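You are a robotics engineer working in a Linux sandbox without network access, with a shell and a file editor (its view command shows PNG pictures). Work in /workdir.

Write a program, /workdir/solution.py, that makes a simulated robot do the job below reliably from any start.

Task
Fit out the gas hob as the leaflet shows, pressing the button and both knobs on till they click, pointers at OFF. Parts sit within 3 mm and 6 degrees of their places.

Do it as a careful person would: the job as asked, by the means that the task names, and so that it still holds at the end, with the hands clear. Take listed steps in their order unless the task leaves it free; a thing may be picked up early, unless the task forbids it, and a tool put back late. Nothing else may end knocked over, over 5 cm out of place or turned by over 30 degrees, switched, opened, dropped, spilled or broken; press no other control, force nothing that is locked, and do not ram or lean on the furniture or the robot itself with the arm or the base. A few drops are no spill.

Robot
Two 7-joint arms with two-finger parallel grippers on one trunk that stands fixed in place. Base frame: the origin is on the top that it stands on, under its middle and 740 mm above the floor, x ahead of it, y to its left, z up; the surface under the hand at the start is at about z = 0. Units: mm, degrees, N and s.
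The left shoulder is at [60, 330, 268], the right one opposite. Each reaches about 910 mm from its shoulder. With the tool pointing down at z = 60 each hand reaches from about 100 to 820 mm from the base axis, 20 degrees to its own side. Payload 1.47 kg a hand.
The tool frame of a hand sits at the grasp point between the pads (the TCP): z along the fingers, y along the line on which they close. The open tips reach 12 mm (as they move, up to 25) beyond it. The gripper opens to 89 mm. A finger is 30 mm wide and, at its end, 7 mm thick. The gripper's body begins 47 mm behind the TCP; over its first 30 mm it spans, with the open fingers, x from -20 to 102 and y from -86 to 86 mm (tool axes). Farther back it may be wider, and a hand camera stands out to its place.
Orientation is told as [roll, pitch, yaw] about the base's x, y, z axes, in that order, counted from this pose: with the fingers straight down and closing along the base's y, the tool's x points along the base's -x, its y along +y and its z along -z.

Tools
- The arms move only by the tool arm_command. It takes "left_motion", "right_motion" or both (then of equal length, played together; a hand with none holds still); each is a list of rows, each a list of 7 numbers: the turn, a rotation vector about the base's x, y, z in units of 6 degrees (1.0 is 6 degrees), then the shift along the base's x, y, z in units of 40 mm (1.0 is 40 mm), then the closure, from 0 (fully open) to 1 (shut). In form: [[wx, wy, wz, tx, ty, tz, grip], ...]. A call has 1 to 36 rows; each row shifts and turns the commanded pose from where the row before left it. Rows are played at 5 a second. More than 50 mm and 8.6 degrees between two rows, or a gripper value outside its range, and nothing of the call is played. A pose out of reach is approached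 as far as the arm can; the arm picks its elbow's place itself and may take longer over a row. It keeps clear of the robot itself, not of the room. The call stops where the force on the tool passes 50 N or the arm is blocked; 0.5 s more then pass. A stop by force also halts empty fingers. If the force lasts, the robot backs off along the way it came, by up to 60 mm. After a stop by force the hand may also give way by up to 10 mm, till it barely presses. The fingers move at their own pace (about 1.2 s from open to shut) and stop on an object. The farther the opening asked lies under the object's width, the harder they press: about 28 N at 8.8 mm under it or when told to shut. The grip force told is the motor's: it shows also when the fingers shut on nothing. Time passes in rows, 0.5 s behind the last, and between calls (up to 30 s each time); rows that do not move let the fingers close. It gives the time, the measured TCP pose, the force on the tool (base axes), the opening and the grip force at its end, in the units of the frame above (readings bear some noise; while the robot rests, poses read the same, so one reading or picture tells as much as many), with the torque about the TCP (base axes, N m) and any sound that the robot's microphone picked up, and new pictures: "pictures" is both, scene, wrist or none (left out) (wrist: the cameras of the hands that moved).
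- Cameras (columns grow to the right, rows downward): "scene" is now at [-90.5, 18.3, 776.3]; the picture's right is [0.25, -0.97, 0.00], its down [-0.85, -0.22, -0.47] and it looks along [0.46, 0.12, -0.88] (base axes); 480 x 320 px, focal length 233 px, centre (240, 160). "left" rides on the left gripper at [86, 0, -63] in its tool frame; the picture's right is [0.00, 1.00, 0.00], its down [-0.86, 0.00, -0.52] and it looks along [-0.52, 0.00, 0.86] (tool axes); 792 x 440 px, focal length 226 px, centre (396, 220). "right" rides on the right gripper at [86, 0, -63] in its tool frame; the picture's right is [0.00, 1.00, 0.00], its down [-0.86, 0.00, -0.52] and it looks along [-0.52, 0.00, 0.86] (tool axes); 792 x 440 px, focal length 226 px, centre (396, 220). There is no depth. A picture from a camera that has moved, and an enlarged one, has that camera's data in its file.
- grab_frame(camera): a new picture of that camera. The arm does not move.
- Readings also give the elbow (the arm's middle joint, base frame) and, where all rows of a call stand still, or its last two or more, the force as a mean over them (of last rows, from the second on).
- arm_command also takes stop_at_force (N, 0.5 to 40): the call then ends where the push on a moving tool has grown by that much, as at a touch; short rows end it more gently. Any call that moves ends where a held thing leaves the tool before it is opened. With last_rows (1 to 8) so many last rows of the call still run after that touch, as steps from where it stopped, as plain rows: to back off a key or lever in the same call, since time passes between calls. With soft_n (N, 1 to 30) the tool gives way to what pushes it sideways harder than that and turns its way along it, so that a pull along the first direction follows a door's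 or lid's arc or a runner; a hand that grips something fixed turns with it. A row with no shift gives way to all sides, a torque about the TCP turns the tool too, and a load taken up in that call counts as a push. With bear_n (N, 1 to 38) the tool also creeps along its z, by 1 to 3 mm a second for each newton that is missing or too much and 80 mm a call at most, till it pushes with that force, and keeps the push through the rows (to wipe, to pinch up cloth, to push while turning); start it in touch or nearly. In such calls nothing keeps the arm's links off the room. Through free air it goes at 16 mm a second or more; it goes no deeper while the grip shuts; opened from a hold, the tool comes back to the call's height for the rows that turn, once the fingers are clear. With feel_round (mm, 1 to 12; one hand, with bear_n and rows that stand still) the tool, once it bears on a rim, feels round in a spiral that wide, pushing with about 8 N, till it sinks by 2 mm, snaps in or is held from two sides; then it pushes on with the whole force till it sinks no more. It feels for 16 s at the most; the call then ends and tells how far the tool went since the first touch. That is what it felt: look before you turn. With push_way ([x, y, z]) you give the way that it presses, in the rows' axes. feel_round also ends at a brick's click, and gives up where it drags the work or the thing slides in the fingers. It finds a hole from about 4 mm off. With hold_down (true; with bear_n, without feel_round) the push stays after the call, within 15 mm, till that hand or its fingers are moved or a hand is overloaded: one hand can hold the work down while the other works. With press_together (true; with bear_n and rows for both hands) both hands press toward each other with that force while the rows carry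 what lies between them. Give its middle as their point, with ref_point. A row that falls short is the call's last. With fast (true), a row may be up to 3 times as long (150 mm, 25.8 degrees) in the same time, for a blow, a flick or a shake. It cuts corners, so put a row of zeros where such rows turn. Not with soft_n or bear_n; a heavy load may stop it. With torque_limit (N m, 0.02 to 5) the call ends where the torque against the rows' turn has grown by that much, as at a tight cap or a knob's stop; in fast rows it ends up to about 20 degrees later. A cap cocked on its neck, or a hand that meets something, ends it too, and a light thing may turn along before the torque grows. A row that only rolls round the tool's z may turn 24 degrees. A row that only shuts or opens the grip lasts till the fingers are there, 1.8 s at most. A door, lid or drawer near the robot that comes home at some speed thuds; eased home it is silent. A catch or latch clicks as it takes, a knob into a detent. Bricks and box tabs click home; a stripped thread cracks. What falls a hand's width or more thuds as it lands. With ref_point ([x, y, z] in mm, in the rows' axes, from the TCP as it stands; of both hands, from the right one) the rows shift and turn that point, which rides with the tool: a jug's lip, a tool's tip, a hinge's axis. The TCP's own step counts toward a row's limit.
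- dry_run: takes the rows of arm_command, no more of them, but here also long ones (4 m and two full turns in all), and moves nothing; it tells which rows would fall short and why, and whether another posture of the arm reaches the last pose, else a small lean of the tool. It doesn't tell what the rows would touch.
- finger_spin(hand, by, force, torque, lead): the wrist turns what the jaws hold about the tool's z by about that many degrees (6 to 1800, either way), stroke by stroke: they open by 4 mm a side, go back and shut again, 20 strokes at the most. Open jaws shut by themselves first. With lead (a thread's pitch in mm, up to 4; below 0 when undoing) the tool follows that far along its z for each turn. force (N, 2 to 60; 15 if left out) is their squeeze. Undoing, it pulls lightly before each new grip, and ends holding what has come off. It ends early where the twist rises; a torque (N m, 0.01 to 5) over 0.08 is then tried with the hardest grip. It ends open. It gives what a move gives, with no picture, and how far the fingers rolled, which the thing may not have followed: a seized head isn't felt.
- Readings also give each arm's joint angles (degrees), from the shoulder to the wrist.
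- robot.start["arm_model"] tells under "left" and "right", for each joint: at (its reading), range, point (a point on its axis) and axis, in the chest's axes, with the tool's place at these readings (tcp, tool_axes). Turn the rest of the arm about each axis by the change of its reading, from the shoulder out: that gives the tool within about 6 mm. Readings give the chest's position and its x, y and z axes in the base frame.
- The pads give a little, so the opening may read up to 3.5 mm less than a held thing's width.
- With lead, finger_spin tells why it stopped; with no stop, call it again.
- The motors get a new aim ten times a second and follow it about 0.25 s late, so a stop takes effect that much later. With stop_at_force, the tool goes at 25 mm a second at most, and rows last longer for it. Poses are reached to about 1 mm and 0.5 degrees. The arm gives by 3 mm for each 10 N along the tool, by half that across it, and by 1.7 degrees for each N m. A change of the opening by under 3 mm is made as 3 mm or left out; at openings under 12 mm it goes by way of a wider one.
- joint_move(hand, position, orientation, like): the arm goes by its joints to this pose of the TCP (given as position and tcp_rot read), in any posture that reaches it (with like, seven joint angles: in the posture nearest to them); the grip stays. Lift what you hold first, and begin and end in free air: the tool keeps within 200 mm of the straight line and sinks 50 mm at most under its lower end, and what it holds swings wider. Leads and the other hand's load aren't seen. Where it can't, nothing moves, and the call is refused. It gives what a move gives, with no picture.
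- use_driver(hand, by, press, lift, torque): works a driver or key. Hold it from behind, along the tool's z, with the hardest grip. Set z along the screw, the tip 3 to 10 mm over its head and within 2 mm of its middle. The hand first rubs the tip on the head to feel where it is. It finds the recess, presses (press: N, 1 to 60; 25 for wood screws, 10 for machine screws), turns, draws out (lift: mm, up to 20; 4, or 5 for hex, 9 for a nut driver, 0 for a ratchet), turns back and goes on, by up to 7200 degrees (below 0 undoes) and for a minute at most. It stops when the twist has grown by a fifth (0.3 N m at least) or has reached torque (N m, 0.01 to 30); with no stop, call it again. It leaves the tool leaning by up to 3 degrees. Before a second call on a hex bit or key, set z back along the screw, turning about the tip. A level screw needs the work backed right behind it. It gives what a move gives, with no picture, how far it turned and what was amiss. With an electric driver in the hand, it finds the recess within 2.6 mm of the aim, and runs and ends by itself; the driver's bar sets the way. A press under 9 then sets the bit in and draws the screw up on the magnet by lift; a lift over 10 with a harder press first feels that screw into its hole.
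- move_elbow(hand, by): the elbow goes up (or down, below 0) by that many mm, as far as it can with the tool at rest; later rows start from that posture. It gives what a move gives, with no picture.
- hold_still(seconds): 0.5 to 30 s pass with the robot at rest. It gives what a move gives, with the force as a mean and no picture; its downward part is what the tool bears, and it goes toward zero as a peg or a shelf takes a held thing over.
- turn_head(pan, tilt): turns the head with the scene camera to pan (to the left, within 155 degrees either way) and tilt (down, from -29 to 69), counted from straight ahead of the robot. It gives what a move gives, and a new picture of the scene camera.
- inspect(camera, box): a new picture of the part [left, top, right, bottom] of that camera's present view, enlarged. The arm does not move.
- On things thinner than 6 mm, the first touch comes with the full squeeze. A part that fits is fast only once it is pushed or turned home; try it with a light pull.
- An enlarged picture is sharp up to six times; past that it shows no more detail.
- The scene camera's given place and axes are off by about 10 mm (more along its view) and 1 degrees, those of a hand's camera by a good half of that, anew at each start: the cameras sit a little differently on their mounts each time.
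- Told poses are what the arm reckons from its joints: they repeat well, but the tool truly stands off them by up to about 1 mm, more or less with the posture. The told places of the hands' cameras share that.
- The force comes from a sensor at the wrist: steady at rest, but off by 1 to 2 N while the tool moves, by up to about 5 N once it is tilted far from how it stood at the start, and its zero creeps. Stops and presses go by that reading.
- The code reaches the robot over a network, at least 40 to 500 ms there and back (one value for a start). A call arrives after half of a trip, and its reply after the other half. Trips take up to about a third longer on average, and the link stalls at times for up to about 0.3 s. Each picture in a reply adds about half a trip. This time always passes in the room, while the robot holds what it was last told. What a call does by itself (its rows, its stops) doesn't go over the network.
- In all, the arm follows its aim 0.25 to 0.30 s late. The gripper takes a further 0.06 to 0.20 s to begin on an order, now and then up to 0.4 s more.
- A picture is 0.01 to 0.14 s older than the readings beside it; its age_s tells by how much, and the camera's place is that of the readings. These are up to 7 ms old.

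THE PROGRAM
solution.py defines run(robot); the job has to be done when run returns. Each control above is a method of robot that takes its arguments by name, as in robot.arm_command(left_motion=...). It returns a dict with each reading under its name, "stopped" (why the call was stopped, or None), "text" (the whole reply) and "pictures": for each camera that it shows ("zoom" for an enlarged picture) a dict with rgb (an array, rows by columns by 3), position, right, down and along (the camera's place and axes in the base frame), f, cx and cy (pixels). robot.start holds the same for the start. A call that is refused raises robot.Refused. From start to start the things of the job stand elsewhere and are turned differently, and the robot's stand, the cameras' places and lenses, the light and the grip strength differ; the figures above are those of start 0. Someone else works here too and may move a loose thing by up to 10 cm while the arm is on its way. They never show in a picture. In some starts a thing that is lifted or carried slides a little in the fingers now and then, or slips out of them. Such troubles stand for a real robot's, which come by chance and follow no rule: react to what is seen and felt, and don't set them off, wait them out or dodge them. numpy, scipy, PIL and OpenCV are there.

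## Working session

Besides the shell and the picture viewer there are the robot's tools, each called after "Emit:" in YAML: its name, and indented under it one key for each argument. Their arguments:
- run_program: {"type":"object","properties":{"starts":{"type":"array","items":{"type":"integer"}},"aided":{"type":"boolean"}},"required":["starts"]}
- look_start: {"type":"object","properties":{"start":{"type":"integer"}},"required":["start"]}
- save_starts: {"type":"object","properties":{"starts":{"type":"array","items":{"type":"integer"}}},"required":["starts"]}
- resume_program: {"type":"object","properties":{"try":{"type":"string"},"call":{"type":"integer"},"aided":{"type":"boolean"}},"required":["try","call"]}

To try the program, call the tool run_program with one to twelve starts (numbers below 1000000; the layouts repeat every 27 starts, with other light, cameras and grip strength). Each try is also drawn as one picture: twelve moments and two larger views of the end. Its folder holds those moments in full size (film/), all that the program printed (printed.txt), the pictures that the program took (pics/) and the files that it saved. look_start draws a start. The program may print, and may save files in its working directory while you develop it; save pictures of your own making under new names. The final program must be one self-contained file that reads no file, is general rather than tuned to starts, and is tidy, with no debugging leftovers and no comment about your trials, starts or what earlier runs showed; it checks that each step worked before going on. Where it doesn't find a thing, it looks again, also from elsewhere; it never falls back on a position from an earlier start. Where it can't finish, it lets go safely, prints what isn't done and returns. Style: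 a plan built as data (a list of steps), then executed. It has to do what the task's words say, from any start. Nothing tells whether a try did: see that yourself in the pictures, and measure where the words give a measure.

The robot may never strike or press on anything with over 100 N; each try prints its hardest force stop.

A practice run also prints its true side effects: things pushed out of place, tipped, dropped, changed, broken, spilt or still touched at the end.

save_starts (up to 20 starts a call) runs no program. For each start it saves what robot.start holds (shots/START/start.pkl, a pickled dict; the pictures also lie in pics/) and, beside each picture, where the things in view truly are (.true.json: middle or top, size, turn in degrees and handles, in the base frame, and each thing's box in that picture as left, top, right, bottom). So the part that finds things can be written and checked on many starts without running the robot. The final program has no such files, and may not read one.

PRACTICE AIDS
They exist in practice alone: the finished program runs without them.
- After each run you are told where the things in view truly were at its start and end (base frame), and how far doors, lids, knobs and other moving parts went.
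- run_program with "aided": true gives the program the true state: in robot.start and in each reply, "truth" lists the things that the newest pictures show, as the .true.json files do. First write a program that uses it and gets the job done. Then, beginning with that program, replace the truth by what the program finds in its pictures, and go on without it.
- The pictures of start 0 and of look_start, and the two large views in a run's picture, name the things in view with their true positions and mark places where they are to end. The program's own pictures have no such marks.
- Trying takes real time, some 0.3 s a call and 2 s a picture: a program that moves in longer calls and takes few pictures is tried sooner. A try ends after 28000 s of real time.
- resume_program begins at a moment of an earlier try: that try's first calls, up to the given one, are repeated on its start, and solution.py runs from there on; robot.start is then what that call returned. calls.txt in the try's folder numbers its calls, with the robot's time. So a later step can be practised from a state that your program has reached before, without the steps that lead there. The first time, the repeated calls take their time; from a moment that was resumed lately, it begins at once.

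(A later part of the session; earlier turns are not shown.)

```bash
cd /workdir && ls && wc -l src/*.py && cat build.py && cat src/a_base.py
```

```text
anom.sh
base.py
body.py
build.py
data.py
dry2.py
dryan.py
ed.py
ev1.py
ev2.py
exp.py
head.py
k1.py
kin.py
lay.py
mont.py
off1.py
off2.py
off2d.py
p.py
pics
runs
shots
solution.py
src
src_v1
src_v2
start0
t.py
t2.py
t3.py
top.py
v
vis.py
x.py
   328 src/a_base.py
   325 src/b_arm.py
   200 src/c_choose.py
   202 src/d_hand.py
    36 src/dev_dry.py
    34 src/dev_flip.py
    72 src/dev_log.py
     4 src/dev_surv.py
   129 src/e_view.py
   398 src/f_find.py
   233 src/g_eyes.py
   237 src/h_work.py
  2198 total
import sys,glob
parts=sorted(f for f in glob.glob('/workdir/src/?_*.py'))+[f'/workdir/src/dev_{n}.py' for n in sys.argv[1:]]
open('/workdir/solution.py','w').write(''.join(open(f).read() for f in parts))
"""Fit out a gas hob: burner crowns, burner caps, pan supports, knobs and spark button.

The robot surveys the bench with its cameras, calibrates them on the hob, builds the plan as a list
of steps and carries these out one by one, checking each by touch, sound and sight.
Units are mm, degrees and N; a pose is a 4 x 4 matrix in the base frame.
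"""
import functools
import itertools
import math
from dataclasses import dataclass, field, replace

import cv2
import numpy as np
from scipy.ndimage import gaussian_filter1d
from scipy.spatial.distance import cdist
from scipy.spatial.transform import Rotation


class Setback(Exception):
    """An action did not work out; its step may be tried again."""


class HobMoved(Setback):
    """The bench has to be surveyed anew."""


class DeadEnd(Exception):
    """The job cannot be finished."""


# ----------------------------------------------------------------------------------------------------
# Geometry

X, Y, Z = range(3)
UP = np.array([0.0, 0.0, 1.0])
TOOL_DOWN = np.diag([-1.0, 1.0, -1.0])
UPRIGHT, ON_ITS_SIDE, UPSIDE_DOWN = 0, 90, 180


def norm(vectors):
    return np.linalg.norm(vectors, axis=-1)


def unit(vectors):
    return vectors / np.maximum(norm(vectors), 1e-9)[..., None]


def wrap(angle, period=360.0):
    return (angle + period / 2) % period - period / 2


def turn(axis, degrees):
    """Rotation matrices about a coordinate axis, for one angle or many."""
    angle = np.radians(np.asarray(degrees, float))
    i, j = (axis + 1) % 3, (axis + 2) % 3
    rotation = np.zeros(angle.shape + (3, 3))
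    rotation[..., axis, axis] = 1
    rotation[..., i, i] = rotation[..., j, j] = np.cos(angle)
    rotation[..., j, i], rotation[..., i, j] = np.sin(angle), -np.sin(angle)
    return rotation


def rotation_by(vector):
    return Rotation.from_rotvec(vector, degrees=True).as_matrix()


def make_pose(position, rotation=np.eye(3)):
    pose = np.eye(4)
    pose[:3, :3], pose[:3, 3] = rotation, position
    return pose


def upright(x, y, z=0.0, yaw=0.0):
    return make_pose([x, y, z], turn(Z, yaw))


def raised(pose, height):
    return make_pose(pose[:3, 3] + height * UP, pose[:3, :3])


def inverse(pose):
    return np.linalg.inv(pose)


def apply(pose, points):
    return np.asarray(points, float) @ pose[:3, :3].T + pose[:3, 3]


def yaw_of(pose):
    return math.degrees(math.atan2(pose[1, 0], pose[0, 0]))


def tip_of(pose):
    """Which way up a thing lies."""
    return 90 * round(math.degrees(math.acos(np.clip(pose[2, 2], -1, 1))) / 90)


def apart(a, b):
    """Horizontal distance between two poses."""
    return float(norm(a[:2, 3] - b[:2, 3]))


def angle_between(a, b):
    return math.degrees(Rotation.from_matrix(a[:3, :3] @ b[:3, :3].T).magnitude())


def ring(radius, z, count=24):
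    angles = np.arange(count) * 2 * np.pi / count
    return np.stack([radius * np.cos(angles), radius * np.sin(angles), np.full(count, float(z))], 1)


def placed(spheres, pose):
    return np.c_[apply(pose, spheres[:, :3]), spheres[:, 3]]


def beads(start, end, radius, count):
    """Spheres (x, y, z, radius) strung along a line."""
    return [(*point, radius) for point in np.linspace(start, end, count)]


# ----------------------------------------------------------------------------------------------------
# The hob, its parts and the plan

@dataclass(frozen=True)
class Kind:
    """A kind of part. Its frame stands on the middle of its foot."""
    name: str
    colour: str
    radius: float       # of the rim, or half the side of a pan support
    rim: float          # height at which the rim begins
    height: float
    tip_height: float   # of the fingertips above the foot, when it is gripped
    width: float        # between the fingers, when it is gripped
    period: float       # it looks the same after this turn; 0 for any turn

    def middle(self, pose):
        return apply(pose, [0, 0, self.height / 2])

    def lying(self, x=0.0, y=0.0, tip=UPRIGHT, yaw=0.0, floor=0.0):
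        """The pose of such a part at rest on a level floor, with its middle over (x, y)."""
        middle = [x, y, floor + (self.radius if tip == ON_ITS_SIDE else self.height / 2)]
        return make_pose(middle, turn(Z, yaw) @ turn(Y, tip)) @ upright(0, 0, -self.height / 2)


LARGE_CROWN = Kind("large burner crown", "light", 30, 9, 20, 10.5, 60, 0)
SMALL_CROWN = Kind("small burner crown", "light", 23, 9, 20, 10.5, 46, 0)
LARGE_CAP = Kind("large burner cap", "dark", 30, 7, 16, 9.0, 60, 0)
SMALL_CAP = Kind("small burner cap", "dark", 23, 7, 16, 9.0, 46, 0)
SUPPORT = Kind("pan support", "dark", 79, 28, 48, 37.5, 8, 90)
KNOB = Kind("knob", "dark", 18, 0, 24, 8.0, 36, 360)
BUTTON = Kind("spark button", "red", 11, 0, 18, 6.0, 22, 0)
ROUND_KINDS = (LARGE_CROWN, SMALL_CROWN, LARGE_CAP, SMALL_CAP, KNOB, BUTTON)
SUPPORT_LEG = 74.0      # the legs stand this far from the middle along both axes
SUPPORT_HOLD = 42.0     # a pan support is taken by one of its bars, this far from the middle

# The hob's x points to its controls and its y from the spindles to their OFF dots.
PLATE_HALF, PLATE_Z = np.array([229.5, 114.7]), 42.0
BODY_HALF, BODY_Z = PLATE_HALF - 15, 40.0
LARGE_CUP, SMALL_CUP, CUP_Z = (-135.0, 0.0), (42.0, 0.0), 56.0
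SPINDLES, BUTTON_STEM = ((183.0, 72.0), (183.0, -2.0)), (183.0, -74.0)
OFF_DOTS = ((183.2, 99.4), (183.2, 25.3))
ELECTRODES = ((42, 32), (53, 31), (-135, 39), (-124, 38))
SOCKETS = ((116, 74), (-32, -74), (-61, 74), (-209, -74))

LEAFLET_HALF, LEAFLET_HEIGHT, LEAFLET_LEAN = np.array([210.0, 96.5]), 268.0, 0.48


@dataclass(frozen=True)
class Step:
    """Put one part on its seat, given in the hob's frame; some are then pressed on till they click."""
    label: str
    kind: Kind
    seat: tuple
    lead: float             # this far above its seat the part first meets the hob
    press: bool = False


PLAN = [
    Step("small crown on its cup", SMALL_CROWN, (*SMALL_CUP, 47.0), 9.0),
    Step("large crown on its cup", LARGE_CROWN, (*LARGE_CUP, 47.0), 9.0),
    Step("small cap on its crown", SMALL_CAP, (*SMALL_CUP, 60.0), 7.0),
    Step("large cap on its crown", LARGE_CAP, (*LARGE_CUP, 60.0), 7.0),
    Step("pan support over the small burner", SUPPORT, (*SMALL_CUP, 42.0), 5.0),
    Step("pan support over the large burner", SUPPORT, (*LARGE_CUP, 42.0), 5.0),
    Step("rear knob, pointer at OFF", KNOB, (*SPINDLES[0], 45.0), 11.0, press=True),
    Step("front knob, pointer at OFF", KNOB, (*SPINDLES[1], 45.0), 11.0, press=True),
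    Step("spark button", BUTTON, (*BUTTON_STEM, 45.0), 8.5, press=True),
]


# ----------------------------------------------------------------------------------------------------
# What is known of the bench

@dataclass
class Block:
    """An obstacle: an upright box with rounded corners. Its +y face may lean back."""
    pose: np.ndarray
    half: tuple
    rounding: float
    top: float
    bottom: float = -1000.0
    lean: float = 0.0

    def sideways(self, points):
        flat = (points[..., :2] - self.pose[:2, 3]) @ self.pose[:2, :2]
        outside = np.abs(flat) - self.half
        if self.lean:
            face = (flat[..., 1] - self.half[1] + self.lean * points[..., 2]) / math.hypot(1, self.lean)
            outside[..., 1] = np.maximum(outside[..., 1], face)
        return norm(np.maximum(outside, 0)) + np.minimum(outside.max(-1), 0) - self.rounding

    def distance(self, points):
        beside = self.sideways(points)
        beyond = np.maximum(points[..., 2] - self.top, self.bottom - points[..., 2])
        inside = np.minimum(np.maximum(beside, beyond), 0)
        return np.hypot(np.maximum(beside, 0), np.maximum(beyond, 0)) + inside

    def hides(self, points, eye, margin=3.0):
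        """Whether the block, less its rounding, stands between the eye and the points."""
        faces = np.array([[1, 0, 0], [-1, 0, 0], [0, 1, self.lean], [0, -1, 0], [0, 0, 1], [0, 0, -1]])
        limits = np.r_[np.repeat(self.half, 2) + margin, self.top - 1, margin - self.bottom]
        at_points, at_eye = (apply(inverse(self.pose), p) @ faces.T - limits for p in (points, eye))
        crossing = at_points / np.where(at_points == at_eye, 1e-9, at_points - at_eye)
        enters = np.where(at_points > 0, np.where(at_eye > 0, 2, crossing), 0).max(-1)
        return enters < np.where((at_points <= 0) & (at_eye > 0), crossing, 1).min(-1)


@dataclass(eq=False)
class Part:
    kind: Kind
    pose: np.ndarray

    @property
    def middle(self):
        return self.kind.middle(self.pose)

    @property
    def lowest(self):
        axis = self.pose[:3, 2]
        return self.middle[2] - abs(axis[2]) * self.kind.height / 2 - norm(axis[:2]) * self.kind.radius

    @property
    def stands_on_bench(self):
        return self.pose[2, 2] > 0.999 and self.pose[2, 3] < 3

    @property
    def block(self):
        kind, (x, y, z) = self.kind, self.middle
        top = 2 * z - self.lowest
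        if kind is SUPPORT:
            return Block(upright(x, y, 0, yaw_of(self.pose)), (kind.radius, kind.radius), 0, top)
        return Block(upright(x, y), (0, 0), kind.radius, top)


@dataclass
class Bench:
    top: np.ndarray = None          # pose of the bench top's middle; its y points away from the wall
    top_half: np.ndarray = None
    hob: np.ndarray = None
    leaflet: np.ndarray = None      # its y points out of the printed face
    loose: list = field(default_factory=list)
    fitted: list = field(default_factory=list)      # the steps whose parts are on their seats
    last_seen: dict = field(default_factory=dict)   # for a kind, where such a part went missing
    fallen: set = field(default_factory=set)        # the kinds of which a missing part may lie any way up

    def holds(self, points, margin=0.0):
        """Whether the points are over the bench top."""
        return (np.abs(apply(inverse(self.top), points)[..., :2]) < self.top_half - margin).all(-1)

    def floor(self, points):
        """The height of the bench top or of the hob's plate under the points."""
        return PLATE_Z * (self.hob_blocks()[0].sideways(points) < 0)

    def seat(self, step):
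        return self.hob @ upright(*step.seat)

    def seated(self):
        return [Part(step.kind, self.seat(step)) for step in self.fitted]

    def less(self, part):
        """The bench as it will be once that part is taken up."""
        return replace(self, loose=[other for other in self.loose if other is not part])

    def forget(self, part):
        self.last_seen[part.kind], self.loose = upright(*part.middle[:2]), self.less(part).loose

    def doubt(self, part):
        """The part may have fallen, rolled or tipped over from there."""
        self.forget(part)
        self.fallen.add(part.kind)

    def undo(self, step):
        self.fitted.remove(step)
        self.doubt(Part(step.kind, self.seat(step)))

    def still_loose(self, kind):
        """How many parts of a kind have yet to be fitted."""
        return sum(step.kind is kind and step not in self.fitted for step in PLAN)

    def hob_blocks(self):
        return [Block(self.hob, PLATE_HALF, 0, PLATE_Z, BODY_Z), Block(self.hob, BODY_HALF, 0, BODY_Z)]

    def screens(self):
        """The hob and the leaflet, which hide parts of the bench."""
        return self.hob_blocks() + [Block(self.leaflet, LEAFLET_HALF, 0, LEAFLET_HEIGHT, lean=LEAFLET_LEAN)]

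    def obstacles(self, without=None):
        """All that stands on the bench, less the part `without` and what is right under its middle."""
        length, depth = self.top_half
        walls = [Block(self.top @ upright(x, y), half, 0, 4000) for x, y, half in (
            (0, -depth - 500, (4000, 500)), (length + 900, 0, (500, 4000)), (-length - 900, 0, (500, 4000)))]
        if self.hob is None or self.leaflet is None:
            return walls + [Block(self.top, (4000, 4000), 0, LEAFLET_HEIGHT)]
        posts = [(LARGE_CUP, 32, CUP_Z), (SMALL_CUP, 25, CUP_Z), (BUTTON_STEM, 4, 54)]
        posts += [(xy, 3, 57) for xy in SPINDLES] + [(xy, 3.5, 66) for xy in ELECTRODES]
        posts += [(xy, 9, 47) for xy in SOCKETS]
        blocks = [Block(self.hob @ upright(*xy), (0, 0), radius, top) for xy, radius, top in posts]
        blocks += [part.block for part in self.loose + self.seated()]
        if without is not None:
            own = without.block
            blocks = [block for block in blocks if apart(block.pose, own.pose) > 6 or block.top > own.top + 5]
        return walls + self.screens() + blocks

    def carrying_height(self):
        """Height of a carried part's foot: enough to pass over the hob and all that is on it."""
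        return max([66.0] + [step.seat[2] + step.kind.height for step in self.fitted]) + 22
```

```bash
cd /workdir && cat src/b_arm.py src/c_choose.py
```

```text
# ----------------------------------------------------------------------------------------------------
# The robot's shape and kinematics

FULL_OPENING = 88.7
JOINT_AXES = (Z, Y, Z, Y, Z, Y, Z)

# Spheres (x, y, z, radius) that cover the right arm's links; the left arm is its mirror image.
LINK_SPHERES = (
    [(0, 0, -70, 48), (0, -8, 0, 52)],
    [(0, 72, -10, 54), (0, 72, 45, 54), (0, 72, 100, 52), (0, 10, 105, 48), (0, 0, 160, 45)],
    [(0, 0, 215, 45), (15, 0, 260, 46), (52, 30, 293, 45), (52, -25, 293, 45)],
    [(0, -75, 0, 45), (-35, -80, 45, 40), (-75, -70, 95, 42), (-77, 0, 100, 46), (-77, 0, 160, 45),
     (-77, 0, 215, 45)],
    [(0, -45, -85, 35), (0, -75, -45, 30), (0, -60, 0, 42)],
    [(0, 25, 0, 48), (0, -20, 0, 45), (-70, 0, -5, 52), (-76, 0, 55, 42)],
)
COLUMN_SPHERES = [(0, 0, -255, 60), (0, 0, -200, 50), (0, 0, -140, 48), (-80, 0, -235, 28)]
MAST_SPHERES = [(0, 0, 25, 58), (0, 0, 70, 58), (40, 0, 105, 28), (-50, 0, 100, 45), (-135, 0, 800, 80),
                *beads((-15, 0, 130), (-160, 0, 720), 34, 14)]


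def tip_reach(opening):
    """How far the fingertips reach beyond the TCP."""
    return math.sqrt(55 ** 2 - (opening / 2 - 9) ** 2) - 30.04


def hand_spheres(opening):
    tip, half = tip_reach(opening), opening / 2
    spheres = [(0, 0, -150, 42), (0, -14, -115, 40), (0, 14, -115, 40), (-42, 0, -118, 20),
               (-42, 0, -95, 19), (90, 0, -73, 21), (68, 0, -92, 12), (50, 0, -103, 12)]
    spheres += beads((0, -30, -70), (0, 30, -70), 27, 3)
    for side in (1, -1):
        spheres += [(0, side * (half + 8), tip - 55, 15), (0, side * (half + 28), tip - 72, 15),
                    (0, side * (half + 14), tip - 88, 14)]
        spheres += beads((0, side * (half + 7), tip - 16), (0, side * (half + 7), tip - 40), 9, 3)
        for x in (-11, 0, 11):
            spheres += beads((x, side * (half + 3.5), tip - 4), (x, side * (half + 3.5), tip - 40), 4.2, 4)
    return np.array(spheres, float)


def part_spheres(kind):
    """Spheres that cover a part, in its own frame."""
    if kind is not SUPPORT:
        points = np.vstack([ring(kind.radius - 8, kind.height / 2, 8), [0, 0, kind.height / 2]])
        return np.c_[points, np.full(len(points), kind.height / 2)]
    side = np.array(beads((SUPPORT_LEG, -SUPPORT_LEG, 36), (SUPPORT_LEG, 50, 36), 10, 6)
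                    + [(SUPPORT_LEG, SUPPORT_LEG, 6, 6)])
    return np.vstack([np.c_[side[:, :3] @ turn(Z, angle).T, side[:, 3]] for angle in (0, 90, 180, 270)])


class Arm:
    """Kinematics of one arm, read from the robot's own model. Postures come in arrays, one a row."""

    def __init__(self, start, side):
        model = start["arm_model"][side]
        self.mirror = np.array([1, 1 if side == "right" else -1, 1, 1])
        self.low, self.high = np.array(model["range"], float).T
        self.signs, points = np.ones(7), []
        rotation, shift = np.eye(3), np.array(start["chest position"], float)
        for joint, (point, axis) in enumerate(zip(np.array(model["point"]), np.array(model["axis"]))):
            points.append(rotation @ point + shift)
            self.signs[joint] = np.sign((rotation @ axis)[JOINT_AXES[joint]])
            back = rotation_by(-model["at"][joint] * unit(axis))
            rotation, shift = rotation @ back, rotation @ (point - back @ point) + shift
        in_plane = np.array([1.0, 0.0, 1.0])
        self.shoulder = points[0]
        self.upper, self.fore = (points[3] - points[0]) * in_plane, (points[4] - points[3]) * in_plane
        self.hand = (rotation @ model["tcp"] + shift - points[4]) * in_plane
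        self.mount = np.round(rotation @ np.array(model["tool_axes"]).T)
        self.column = np.array(COLUMN_SPHERES, float) + [*self.shoulder, 0]

    def frames(self, postures):
        """Rotations and origins of the seven links; the last one is the tool."""
        angles = np.atleast_2d(postures) * self.signs
        rotations = list(itertools.accumulate(
            (turn(axis, angles[:, joint]) for joint, axis in enumerate(JOINT_AXES)), np.matmul))
        rotations[6] = rotations[6] @ self.mount
        shoulder = np.tile(self.shoulder, (len(angles), 1))
        elbow = shoulder + rotations[2] @ self.upper
        wrist = elbow + rotations[3] @ self.fore
        return rotations, [shoulder] * 3 + [elbow, wrist, wrist, wrist + rotations[5] @ self.hand]

    def tool_pose(self, posture):
        rotations, origins = self.frames(posture)
        return make_pose(origins[6][0], rotations[6][0])

    def spheres(self, postures, on_tool):
        """Centres and radii of the spheres on the links and the tool, and the link of each."""
        groups = [np.array(group, float) * self.mirror for group in LINK_SPHERES] + [on_tool]
        centres = [origin[:, None] + group[:, :3] @ rotation.transpose(0, 2, 1)
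                   for group, rotation, origin in zip(groups, *self.frames(postures))]
        links = np.repeat(np.arange(7), [len(group) for group in groups])
        return np.concatenate(centres, 1), np.vstack(groups)[:, 3], links

    def slack(self, postures):
        """Degrees left to the nearest joint limit."""
        return np.minimum(postures - self.low, self.high - postures).min(-1)

    def awkwardness(self, postures):
        """A cost that favours postures in one upright plane, well inside the limits and not stretched."""
        twists = np.abs(postures[:, [2, 4]])
        return (0.2 * twists.sum(1) + 0.4 * np.minimum(twists, 180 - twists).sum(1)
                + 0.05 * np.abs(postures[:, 6]) + 3 * np.maximum(15 - self.slack(postures), 0)
                + 2 * np.maximum(45 - postures[:, 3], 0))

    def solve(self, pose, swivel_step=15.0):
        """Postures that reach a tool pose, for each way in which the wrist can swivel round the tool."""
        position, rotation = pose[:3, 3], pose[:3, :3]
        along, outward = rotation[:, 2], (position - self.shoulder) * [1, 1, 0]
        radial = unit(np.cross(along, np.cross(outward, UP)))
        swivel = np.radians(np.arange(-180, 180, swivel_step))[:, None]
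        x6 = np.cos(swivel) * radial + np.sin(swivel) * np.cross(along, radial)
        y6 = np.cross(along, x6)
        link6 = np.stack([x6, y6, np.tile(along, (len(x6), 1))], -1)
        to_wrist = position - link6 @ self.hand - self.shoulder
        way, upper, fore = unit(to_wrist), norm(self.upper), norm(self.fore)
        offset = math.atan2(self.upper[0], self.upper[2]) - math.atan2(self.fore[0], self.fore[2])
        with np.errstate(invalid="ignore", divide="ignore"):
            q4 = np.arccos((norm(to_wrist) ** 2 - upper ** 2 - fore ** 2) / (2 * upper * fore)) + offset
            unbend = turn(Y, -np.degrees(q4))
            local = unit(unbend @ self.upper + self.fore)
            share = (way * y6).sum(1)
            across = y6 - share[:, None] * way
            cosine = local[:, 2] * share / (local[:, 0] * norm(across))
            sine, across = np.sqrt(1 - cosine ** 2), unit(across)
        postures = []
        for elbow, flip in itertools.product((1, -1), repeat=2):
            side = cosine[:, None] * across + elbow * sine[:, None] * np.cross(way, across)
            x4, z4 = local[:, :1] * way + local[:, 2:] * side, local[:, 2:] * way - local[:, :1] * side
            link4 = np.stack([x4, np.cross(z4, x4), z4], -1)
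            link3, wrist = link4 @ unbend, link4.transpose(0, 2, 1) @ link6
            roll = link6.transpose(0, 2, 1) @ rotation @ self.mount.T
            postures.append(np.stack([
                np.arctan2(flip * link3[:, 1, 2], flip * link3[:, 0, 2]),
                flip * np.arccos(np.clip(link3[:, 2, 2], -1, 1)),
                np.arctan2(flip * link3[:, 2, 1], -flip * link3[:, 2, 0]), q4,
                np.arctan2(-wrist[:, 0, 1], wrist[:, 1, 1]), np.arctan2(-wrist[:, 2, 0], wrist[:, 2, 2]),
                np.arctan2(roll[:, 1, 0], roll[:, 0, 0])], 1))
        postures = np.degrees(np.concatenate(postures)) * self.signs
        postures = postures[np.isfinite(postures).all(1)]
        return postures[self.slack(postures) > 3]

    def shifted(self, postures, shift, steps=5):
        """Postures along a straight shift of the tool with the least joint motion: (steps + 1, n, 7)."""
        trail = [np.atleast_2d(postures)]
        rotations, origins = self.frames(postures)
        start, heading = origins[6], rotations[6]
        for step in range(1, steps + 1):
            now = trail[-1]
            for _ in range(2):
                rotations, origins = self.frames(now)
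                axes = [rotations[j][:, :, JOINT_AXES[j]] for j in range(6)] + [rotations[5][:, :, Z]]
                jacobian = np.stack([sign * np.c_[np.cross(axis, origins[6] - origin) / 300, axis]
                                     for sign, axis, origin in zip(self.signs, axes, origins)], -1)
                error = np.c_[(start + shift * step / steps - origins[6]) / 300,
                              np.cross(rotations[6], heading, axis=1).sum(2) / 2]
                normal = jacobian @ jacobian.transpose(0, 2, 1) + 1e-5 * np.eye(6)
                change = jacobian.transpose(0, 2, 1) @ np.linalg.solve(normal, error[..., None])
                now = now + np.degrees(change[..., 0])
            trail.append(now)
        return np.array(trail)


# ----------------------------------------------------------------------------------------------------
# Clearance and routes

LINK_MARGIN = 10.0      # links keep this much more distance than the hand does
ARM_MARGIN, MAST_MARGIN = 27.0, 4.0     # the robot may stop this far from itself
TRAVEL_ROOM = np.array([12.0, 5.0])     # toward things, and toward the robot itself
LEAST_ROOM = 2.0
JOINT_WEIGHTS = np.array([1.0, 1.0, 0.8, 0.8, 0.6, 0.6, 0.3])


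@dataclass
class Descent:
    pose: np.ndarray        # of the tool at the bottom
    hover: np.ndarray       # posture at the top
    height: float
    cost: float


@dataclass
class Space:
    """The room that an arm has, with the spheres `on_tool` at its tool."""
    arm: Arm
    on_tool: np.ndarray
    blocks: list
    others: np.ndarray              # spheres of the other arm
    failed: list                    # hovering postures from which the way down proved blocked
    load_up: np.ndarray = None      # the direction in the tool's frame that is to stay vertical

    def to_things(self, centres, radii):
        """Distance of each sphere from the things. The bench top is known best and counts as farther."""
        heights = centres[..., 2] - radii
        gaps, all_radii = 3 * heights, np.broadcast_to(radii, heights.shape)
        for block in self.blocks:
            near = heights < block.top + 40
            gaps[near] = np.minimum(gaps[near], block.distance(centres[near]) - all_radii[near])
        return gaps

    def tool_clearance(self, pose):
        return self.to_things(apply(pose, self.on_tool[:, :3]), self.on_tool[:, 3]).min()

    def clearance(self, postures):
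        """The room left in each posture: toward things, and toward the robot itself."""
        centres, radii, links = self.arm.spheres(postures, self.on_tool)
        things = (self.to_things(centres, radii) - LINK_MARGIN * (links < 6))[:, links > 1].min(1)
        fixed = np.vstack([self.others + [0, 0, 0, ARM_MARGIN], self.arm.column + [0, 0, 0, ARM_MARGIN],
                           np.add(MAST_SPHERES, [0, 0, 0, MAST_MARGIN])])
        moving = links > 1
        gaps = (cdist(centres[:, moving].reshape(-1, 3), fixed[:, :3]) - fixed[:, 3]).min(1)
        robot = (gaps.reshape(len(centres), -1) - radii[moving]).min(1)
        inner, outer = links < 2, links > 3
        between = norm(centres[:, inner, None] - centres[:, None, outer])
        own = (between - radii[inner, None] - radii[outer]).min((1, 2))
        return things, np.minimum(robot, own - ARM_MARGIN)

    def descent(self, pose, height, near=None, squeeze=0.0):
        """The best way to come straight down on a tool pose from that high above it, or None.

        The arm may come nearer to the robot's body than its margins say by `squeeze`.
        """
        room = min(self.tool_clearance(raised(pose, up)) for up in (0, 15, 40))
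        postures = self.arm.solve(pose) if room > LEAST_ROOM else []
        if not len(postures):
            return None

        def effort(candidates):
            detour = 0 if near is None else 0.5 * norm((candidates - near) * JOINT_WEIGHTS)
            return self.arm.awkwardness(candidates) + detour

        postures = postures[np.argsort(effort(postures))[:24]]
        things, robot = self.clearance(postures)
        postures = postures[np.minimum(things, robot + squeeze) > LEAST_ROOM][:8]
        if not len(postures):
            return None
        trail = self.arm.shifted(postures, height * UP, 4)
        things, robot = np.reshape(self.clearance(trail.reshape(-1, 7)), (2, *trail.shape[:2])).min(1)
        slack = self.arm.slack(trail).min(0)
        miss = norm(self.arm.frames(trail[-1])[1][6] - raised(pose, height)[:3, 3])
        costs = (effort(postures) + np.abs(np.diff(trail, axis=0)).max((0, 2))
                 + 5 * np.maximum(14 - things, 0) + 4 * np.maximum(14 - robot, 0))
        costs[(np.minimum(things, robot + squeeze) < LEAST_ROOM) | (slack < 2.5) | (miss > 1)] = np.inf
        for posture in self.failed:
            costs += 15 * np.maximum(30 - norm((trail[-1] - posture) * JOINT_WEIGHTS), 0)
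        best = np.argmin(costs)
        return Descent(pose, trail[-1, best], height, costs[best]) if costs[best] < 400 else None

    def leaning(self, postures):
        """How far a held part leans in each posture."""
        if self.load_up is None:
            return np.zeros(len(postures))
        return np.degrees(np.arccos(np.clip((self.arm.frames(postures)[0][6] @ self.load_up)[:, 2], -1, 1)))

    def levelled(self, posture, lowest):
        """The nearest posture in which the tool, or its load, hangs plumb at least that high."""
        pose = self.arm.tool_pose(posture)
        up = pose[:3, :3] @ (-UP if self.load_up is None else self.load_up)
        axis = unit(np.cross(up, UP)) * math.degrees(math.acos(np.clip(up[2], -1, 1)))
        position = [*pose[:2, 3], max(pose[2, 3], lowest)]
        found = self.arm.solve(make_pose(position, rotation_by(axis) @ pose[:3, :3]))
        return found[np.argmin(norm((found - posture) * JOINT_WEIGHTS))] if len(found) else posture


class RouteSearch:
    """Grows a tree of free straight joint moves from both ends of a route until the two trees meet."""

    def __init__(self, space, start, goal, refused):
        self.space, self.ends, self.refused = space, np.array([start, goal]), refused
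        self.end_room = np.minimum(np.array(space.clearance(self.ends)) - 1.5, TRAVEL_ROOM[:, None])
        self.most_lean = 18.0

    def free(self, postures):
        """Near an end of the route, as little room will do as that end has."""
        near_end = cdist(postures * JOINT_WEIGHTS, self.ends * JOINT_WEIGHTS) < 12
        needed = np.where(near_end, self.end_room[:, None], TRAVEL_ROOM[:, None, None]).min(2)
        free = (self.space.clearance(postures) > needed).all(0) & (self.space.leaning(postures) < self.most_lean)
        for posture in self.refused:
            free &= near_end.any(1) | (norm((postures - posture) * JOINT_WEIGHTS) > 12)
        return free

    def advance(self, start, end):
        """The share of a straight move that is free."""
        shares = np.linspace(0, 1, 2 + int(norm((end - start) * JOINT_WEIGHTS) / 1.5))
        for first in range(1, len(shares), 20):
            free = self.free(start + shares[first:first + 20, None] * (end - start))
            if not free.all():
                return shares[max(first + np.argmin(free) - 4, 0)]
        return 1.0

    def grow(self, tree, toward):
        """Extend a tree, kept as a list of chains from its root. Gives the chain that got there, if any."""
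        chain = min(tree, key=lambda chain: norm((chain[-1] - toward) * JOINT_WEIGHTS))
        share = self.advance(chain[-1], toward)
        if share > 0:
            tree.append(chain + [chain[-1] + share * (toward - chain[-1])])
        return tree[-1] if share == 1 else None

    def straightened(self, route):
        kept = [0]
        while kept[-1] < len(route) - 1:
            kept.append(next(i for i in range(len(route) - 1, kept[-1], -1)
                             if i == kept[-1] + 1 or self.advance(route[kept[-1]], route[i]) == 1))
        return [route[i] for i in kept]

    def run(self, random):
        start, goal = self.ends
        if self.advance(start, goal) == 1:
            return [start, goal]
        lowest = min(self.space.arm.tool_pose(end)[2, 3] for end in self.ends)
        trees = [[start]], [[goal]]
        for attempt in range(900):
            spread, self.most_lean = min(6 + attempt / 4, 70), 18 + max(attempt - 60, 0) / 4
            guess = start + random.uniform(0, 1) * (goal - start) + random.normal(0, spread, 7)
            if attempt % 2 or self.space.load_up is not None:
                guess = self.space.levelled(guess, lowest + random.uniform(0, 5 * spread))
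            if self.space.arm.slack(guess) < 3 or not self.free(guess[None])[0]:
                continue
            side = random.integers(2)
            self.grow(trees[side], guess)
            if self.grow(trees[1 - side], trees[side][-1][-1]):
                return self.straightened(trees[0][-1] + trees[1][-1][-2::-1])
        raise Setback("no free route for the arm")


# ----------------------------------------------------------------------------------------------------
# Choosing grips

OPEN_TO_TAKE, OPEN_TO_LEAVE = 16.0, 10.0    # beyond the part's width
PAD_HALF, TIP_GAP = 15.0, 2.3               # half a finger's width; how far its corners keep off the floor
# The hand's pitch and how far off the pads' middle the part sits, from the plainest grip on.
STYLES = ((0, 0), (0, 8), (0, -8), (12, 6), (-12, -6), (12, -8), (-12, 8), (24, 6), (-24, -6), (24, -8),
          (-24, 8), (33, 6), (-33, -9), (-33, 6), (42, 6), (-24, -11), (45, 10), (57, 10))
# From these grips the hand can swing through a right angle and still set the part down.
TIPPING_STYLES = ((57, 10), (-33, -10), (48, 10), (-42, -10))
SQUEEZES = (0, 6, 12, 18)


@dataclass(eq=False)
class Grip:
    """A way to hold a part: the tool's pose in the part's frame."""
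    kind: Kind
    tool: np.ndarray

    def turns(self, place, free):
        """Turns of the part about its axis that make no difference."""
        if tip_of(place) == ON_ITS_SIDE:
            jaws_plumb = math.degrees(math.atan2(*self.tool[:2, 1]) - math.atan2(*place[2, :2]))
            return [jaws_plumb - 90, jaws_plumb + 90]
        free = free or not self.kind.period or tip_of(place) == UPSIDE_DOWN
        return range(0, 360, 15 if free else int(self.kind.period))

    def short_of(self, place):
        """The place, raised as far as the hand needs to keep off the bench."""
        spheres = placed(hand_spheres(self.kind.width), place @ self.tool)
        return raised(place, np.clip(TIP_GAP - (spheres[:, 2] - spheres[:, 3]).min(), 0, 16))


def grips_for(kind, pitch, offset, tip=UPRIGHT):
    """The grips of one style on a part that lies that way up."""
    slant, outward = math.sin(math.radians(abs(pitch))), 0 if pitch > 0 else 180
    if kind is SUPPORT:
        yaws = [] if offset != 6 * np.sign(pitch) else [0, 180] if pitch == 0 else [outward]
        offset, depth, contact = 0, 0, [SUPPORT_HOLD + 8 * slant, 0, kind.tip_height + 2 * slant]
    elif tip == ON_ITS_SIDE:
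        yaws, offset, depth = [outward, 180 - outward], offset / 3, 6
        contact = [kind.rim / 2, 0, kind.radius]
    elif tip == UPSIDE_DOWN:
        yaws, depth, contact = [outward], 0, [0, 0, 0]
    else:
        yaws, depth, contact = range(0, 360, 15) if kind is KNOB else [0], 0, [0, 0, kind.tip_height]
    overhang = (PAD_HALF - offset * np.sign(pitch)) * slant + depth * math.cos(math.radians(pitch))
    contact[2] = max(contact[2], TIP_GAP + overhang)
    if tip != ON_ITS_SIDE and contact[2] > kind.height - (kind.rim if tip else 2) - 2:
        return []
    pads = np.array([-offset, 0, tip_reach(kind.width) - depth])
    rotations = [turn(Z, yaw) @ turn(Y, pitch) @ TOOL_DOWN for yaw in yaws]
    return [Grip(kind, inverse(kind.lying(tip=tip)) @ make_pose(contact - rotation @ pads, rotation))
            for rotation in rotations]


def frame_grips(pitch):
    """Grips on a pan support's frame, near a corner: they reach farther, but only serve to slide it."""
    rotation = turn(Y, pitch) @ TOOL_DOWN
    tips = [np.array([42, side * SUPPORT_LEG, 28]) for side in (1, -1)]
    return [Grip(SUPPORT, make_pose(tip - tip_reach(10) * rotation[:, 2], rotation)) for tip in tips]


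@dataclass
class Move:
    """One hand takes a part with one grip and puts it on its seat, or on the bench for a better grip."""
    hand: "Hand"
    part: Part
    grip: Grip
    onward: np.ndarray = None       # the place on the bench, if it is not for the seat yet
    slide: np.ndarray = None        # the shift along the bench, if it is not to be lifted


@dataclass
class Chooser:
    """Finds the hand and the grip for a part, and places on the bench for parts that need a new grip."""
    bench: Bench
    hands: list
    squeeze: float = 0.0

    def best_descent(self, hand, grip, place, opening, free=False, near=None):
        """The best descent on a part at `place`, among the turns that make no difference."""
        part = Part(grip.kind, place)
        space = hand.space(self.bench.obstacles(without=part), grip.kind.width + opening, parked=True)
        height = max(self.bench.carrying_height() - part.lowest, 40.0)
        descents = [space.descent(place @ upright(0, 0, 0, angle) @ grip.tool, height, near, self.squeeze)
                    for angle in grip.turns(place, free)]
        return min(filter(None, descents), default=None, key=lambda descent: descent.cost)

    def taking(self, hand, grip, place, free=False, near=None):
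        return self.best_descent(hand, grip, place, OPEN_TO_TAKE, free, near)

    def leaving(self, hand, grip, place, free=False, near=None):
        return self.best_descent(hand, grip, grip.short_of(place), OPEN_TO_LEAVE, free, near)

    def fitting_ways(self, step):
        """Hands and grips, style by style, that can put the part on its seat, with the cost of each."""
        for pitch, offset in STYLES:
            if pitch == 0 or step.kind is SUPPORT:      # a slanted finger would foul a round part's seat
                ways = [(hand, grip, self.leaving(hand, grip, self.bench.seat(step)))
                        for hand in self.hands for grip in grips_for(step.kind, pitch, offset)]
                yield [(hand, grip, descent.cost) for hand, grip, descent in ways if descent]

    def taking_ways(self, part, styles):
        """Hands and grips that can take the part where it is: the best few of each style."""
        for style in styles:
            ways = [(hand, grip, self.taking(hand, grip, part.pose))
                    for hand in self.hands for grip in grips_for(part.kind, *style, tip_of(part.pose))]
            for hand, grip, _ in sorted((way for way in ways if way[2]), key=lambda way: way[2].cost)[:4]:
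                yield hand, grip

    def direct(self, ways, part):
        """The cheapest of these ways that also takes the part where it is, as (cost, move), or None."""
        if tip_of(part.pose) != UPRIGHT:
            return None
        options = [(cost, hand, grip, self.taking(hand, grip, part.pose)) for hand, grip, cost in ways]
        return min(((cost + descent.cost + 30 * hand.is_parked, Move(hand, part, grip))
                    for cost, hand, grip, descent in options if descent),
                   default=None, key=lambda option: option[0])

    def free_spots(self, part, hands):
        """Spots on the bench with room for the part and in easy reach of the hands, the nearest first."""
        spans = [np.arange(-half + 130, half - 130, 35.0) for half in self.bench.top_half]
        points = apply(self.bench.top, [(x, y, 0) for x in spans[0] for y in spans[1]])
        room = np.min([block.sideways(points) for block in self.bench.obstacles(without=part)], 0)
        for x, y in [(0, 0)] + [hand.arm.shoulder[:2] for hand in self.hands]:
            room = np.minimum(room, norm(points[:, :2] - [x, y]) - 110)
        room -= part.kind.radius * (1.42 if part.kind is SUPPORT else 1)
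        order = np.argsort(norm(points - part.middle) + 8 * np.maximum(60 - room, 0))
        return [points[i, :2] for i in order
                if room[i] > 15 and all(hand.reaches_well(points[i, :2]) for hand in hands)]

    def relay(self, ways, part):
        """A move that leaves the part upright where one of these ways leads on to the seat, or None."""
        finishers = {hand: grip for hand, grip, _ in sorted(ways, key=lambda way: -way[2])}
        for hand, grip in self.taking_ways(part, TIPPING_STYLES if tip_of(part.pose) else STYLES):
            for finisher in sorted(finishers, key=lambda finisher: finisher is not hand):
                for spot in self.free_spots(part, (hand, finisher))[:12]:
                    place = part.kind.lying(*spot)
                    if (self.leaving(hand, grip, place, free=True)
                            and self.taking(finisher, finishers[finisher], place, free=True)):
                        return Move(hand, part, grip, place)
        return None

    def lay_ready(self, part, tip):
        """A move that leaves a fallen part that way up, at a place where it can be tipped over, or None."""
        for hand, grip in self.taking_ways(part, STYLES if tip == tip_of(part.pose) else TIPPING_STYLES):
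            for spot in self.free_spots(part, [hand])[:8]:
                places = [part.kind.lying(*spot, tip, yaw)
                          for yaw in (range(0, 360, 30) if tip == ON_ITS_SIDE else [0])]
                options = [(self.leaving(hand, grip, place), place) for place in places]
                for _, place in sorted((option for option in options if option[0]), key=lambda o: o[0].cost):
                    if any(self.taking_ways(Part(part.kind, place), TIPPING_STYLES[:2])):
                        return Move(hand, part, grip, place)
        return None

    def slide(self, ways, part):
        """A move that slides a far pan support to where one of these ways can take it, or None."""
        outline = apply(part.pose, part_spheres(SUPPORT)[:, :3] * [1, 1, 0])
        blocks = self.bench.obstacles(without=part)
        for hand in self.hands:
            inward = unit((hand.arm.shoulder - part.pose[:3, 3]) * [1, 1, 0])
            shifts = [length * turn(Z, angle) @ inward for length in (50, 80, 110, 140)
                      for angle in (0, 15, -15, 30, -30, 45, -45, 60, -60)]
            shifts = [shift for shift in shifts if all(
                block.sideways(outline + shift * share).min() > 14
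                for block in blocks for share in (0.25, 0.5, 0.75, 1))]
            grips = [grip for pitch in (0, 12, 24, 33, 42, 50) for grip in frame_grips(pitch)
                     if self.taking(hand, grip, part.pose)]
            for grip, shift in itertools.product(grips[:2], shifts):
                there = Part(SUPPORT, make_pose(shift * 0.8) @ part.pose)
                if self.direct(ways, there) and self.leaving(hand, grip, make_pose(shift) @ part.pose):
                    return Move(hand, part, grip, slide=shift)
        return None

    def detour(self, ways, part):
        """A move that brings the part nearer to being taken in one of these ways, or None."""
        if tip_of(part.pose) == UPSIDE_DOWN:
            return self.lay_ready(part, ON_ITS_SIDE) or self.lay_ready(part, UPSIDE_DOWN)
        if tip_of(part.pose) == ON_ITS_SIDE:
            return self.relay(ways, part) or self.lay_ready(part, ON_ITS_SIDE)
        return self.relay(ways, part) or (self.slide(ways, part) if part.kind is SUPPORT else None)

    def choose(self, step):
        """The next move toward this step, or None."""
        parts = [part for part in self.bench.loose if part.kind is step.kind]
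        for squeeze in SQUEEZES:
            self.squeeze, every_way = squeeze, []
            for ways in self.fitting_ways(step):
                every_way += ways
                options = list(filter(None, (self.direct(ways, part) for part in parts)))
                if options:
                    return min(options, key=lambda option: option[0])[1]
            for part in parts:
                move = replace(self, bench=self.bench.less(part)).detour(every_way, part)
                if move:
                    return move
        return None
```

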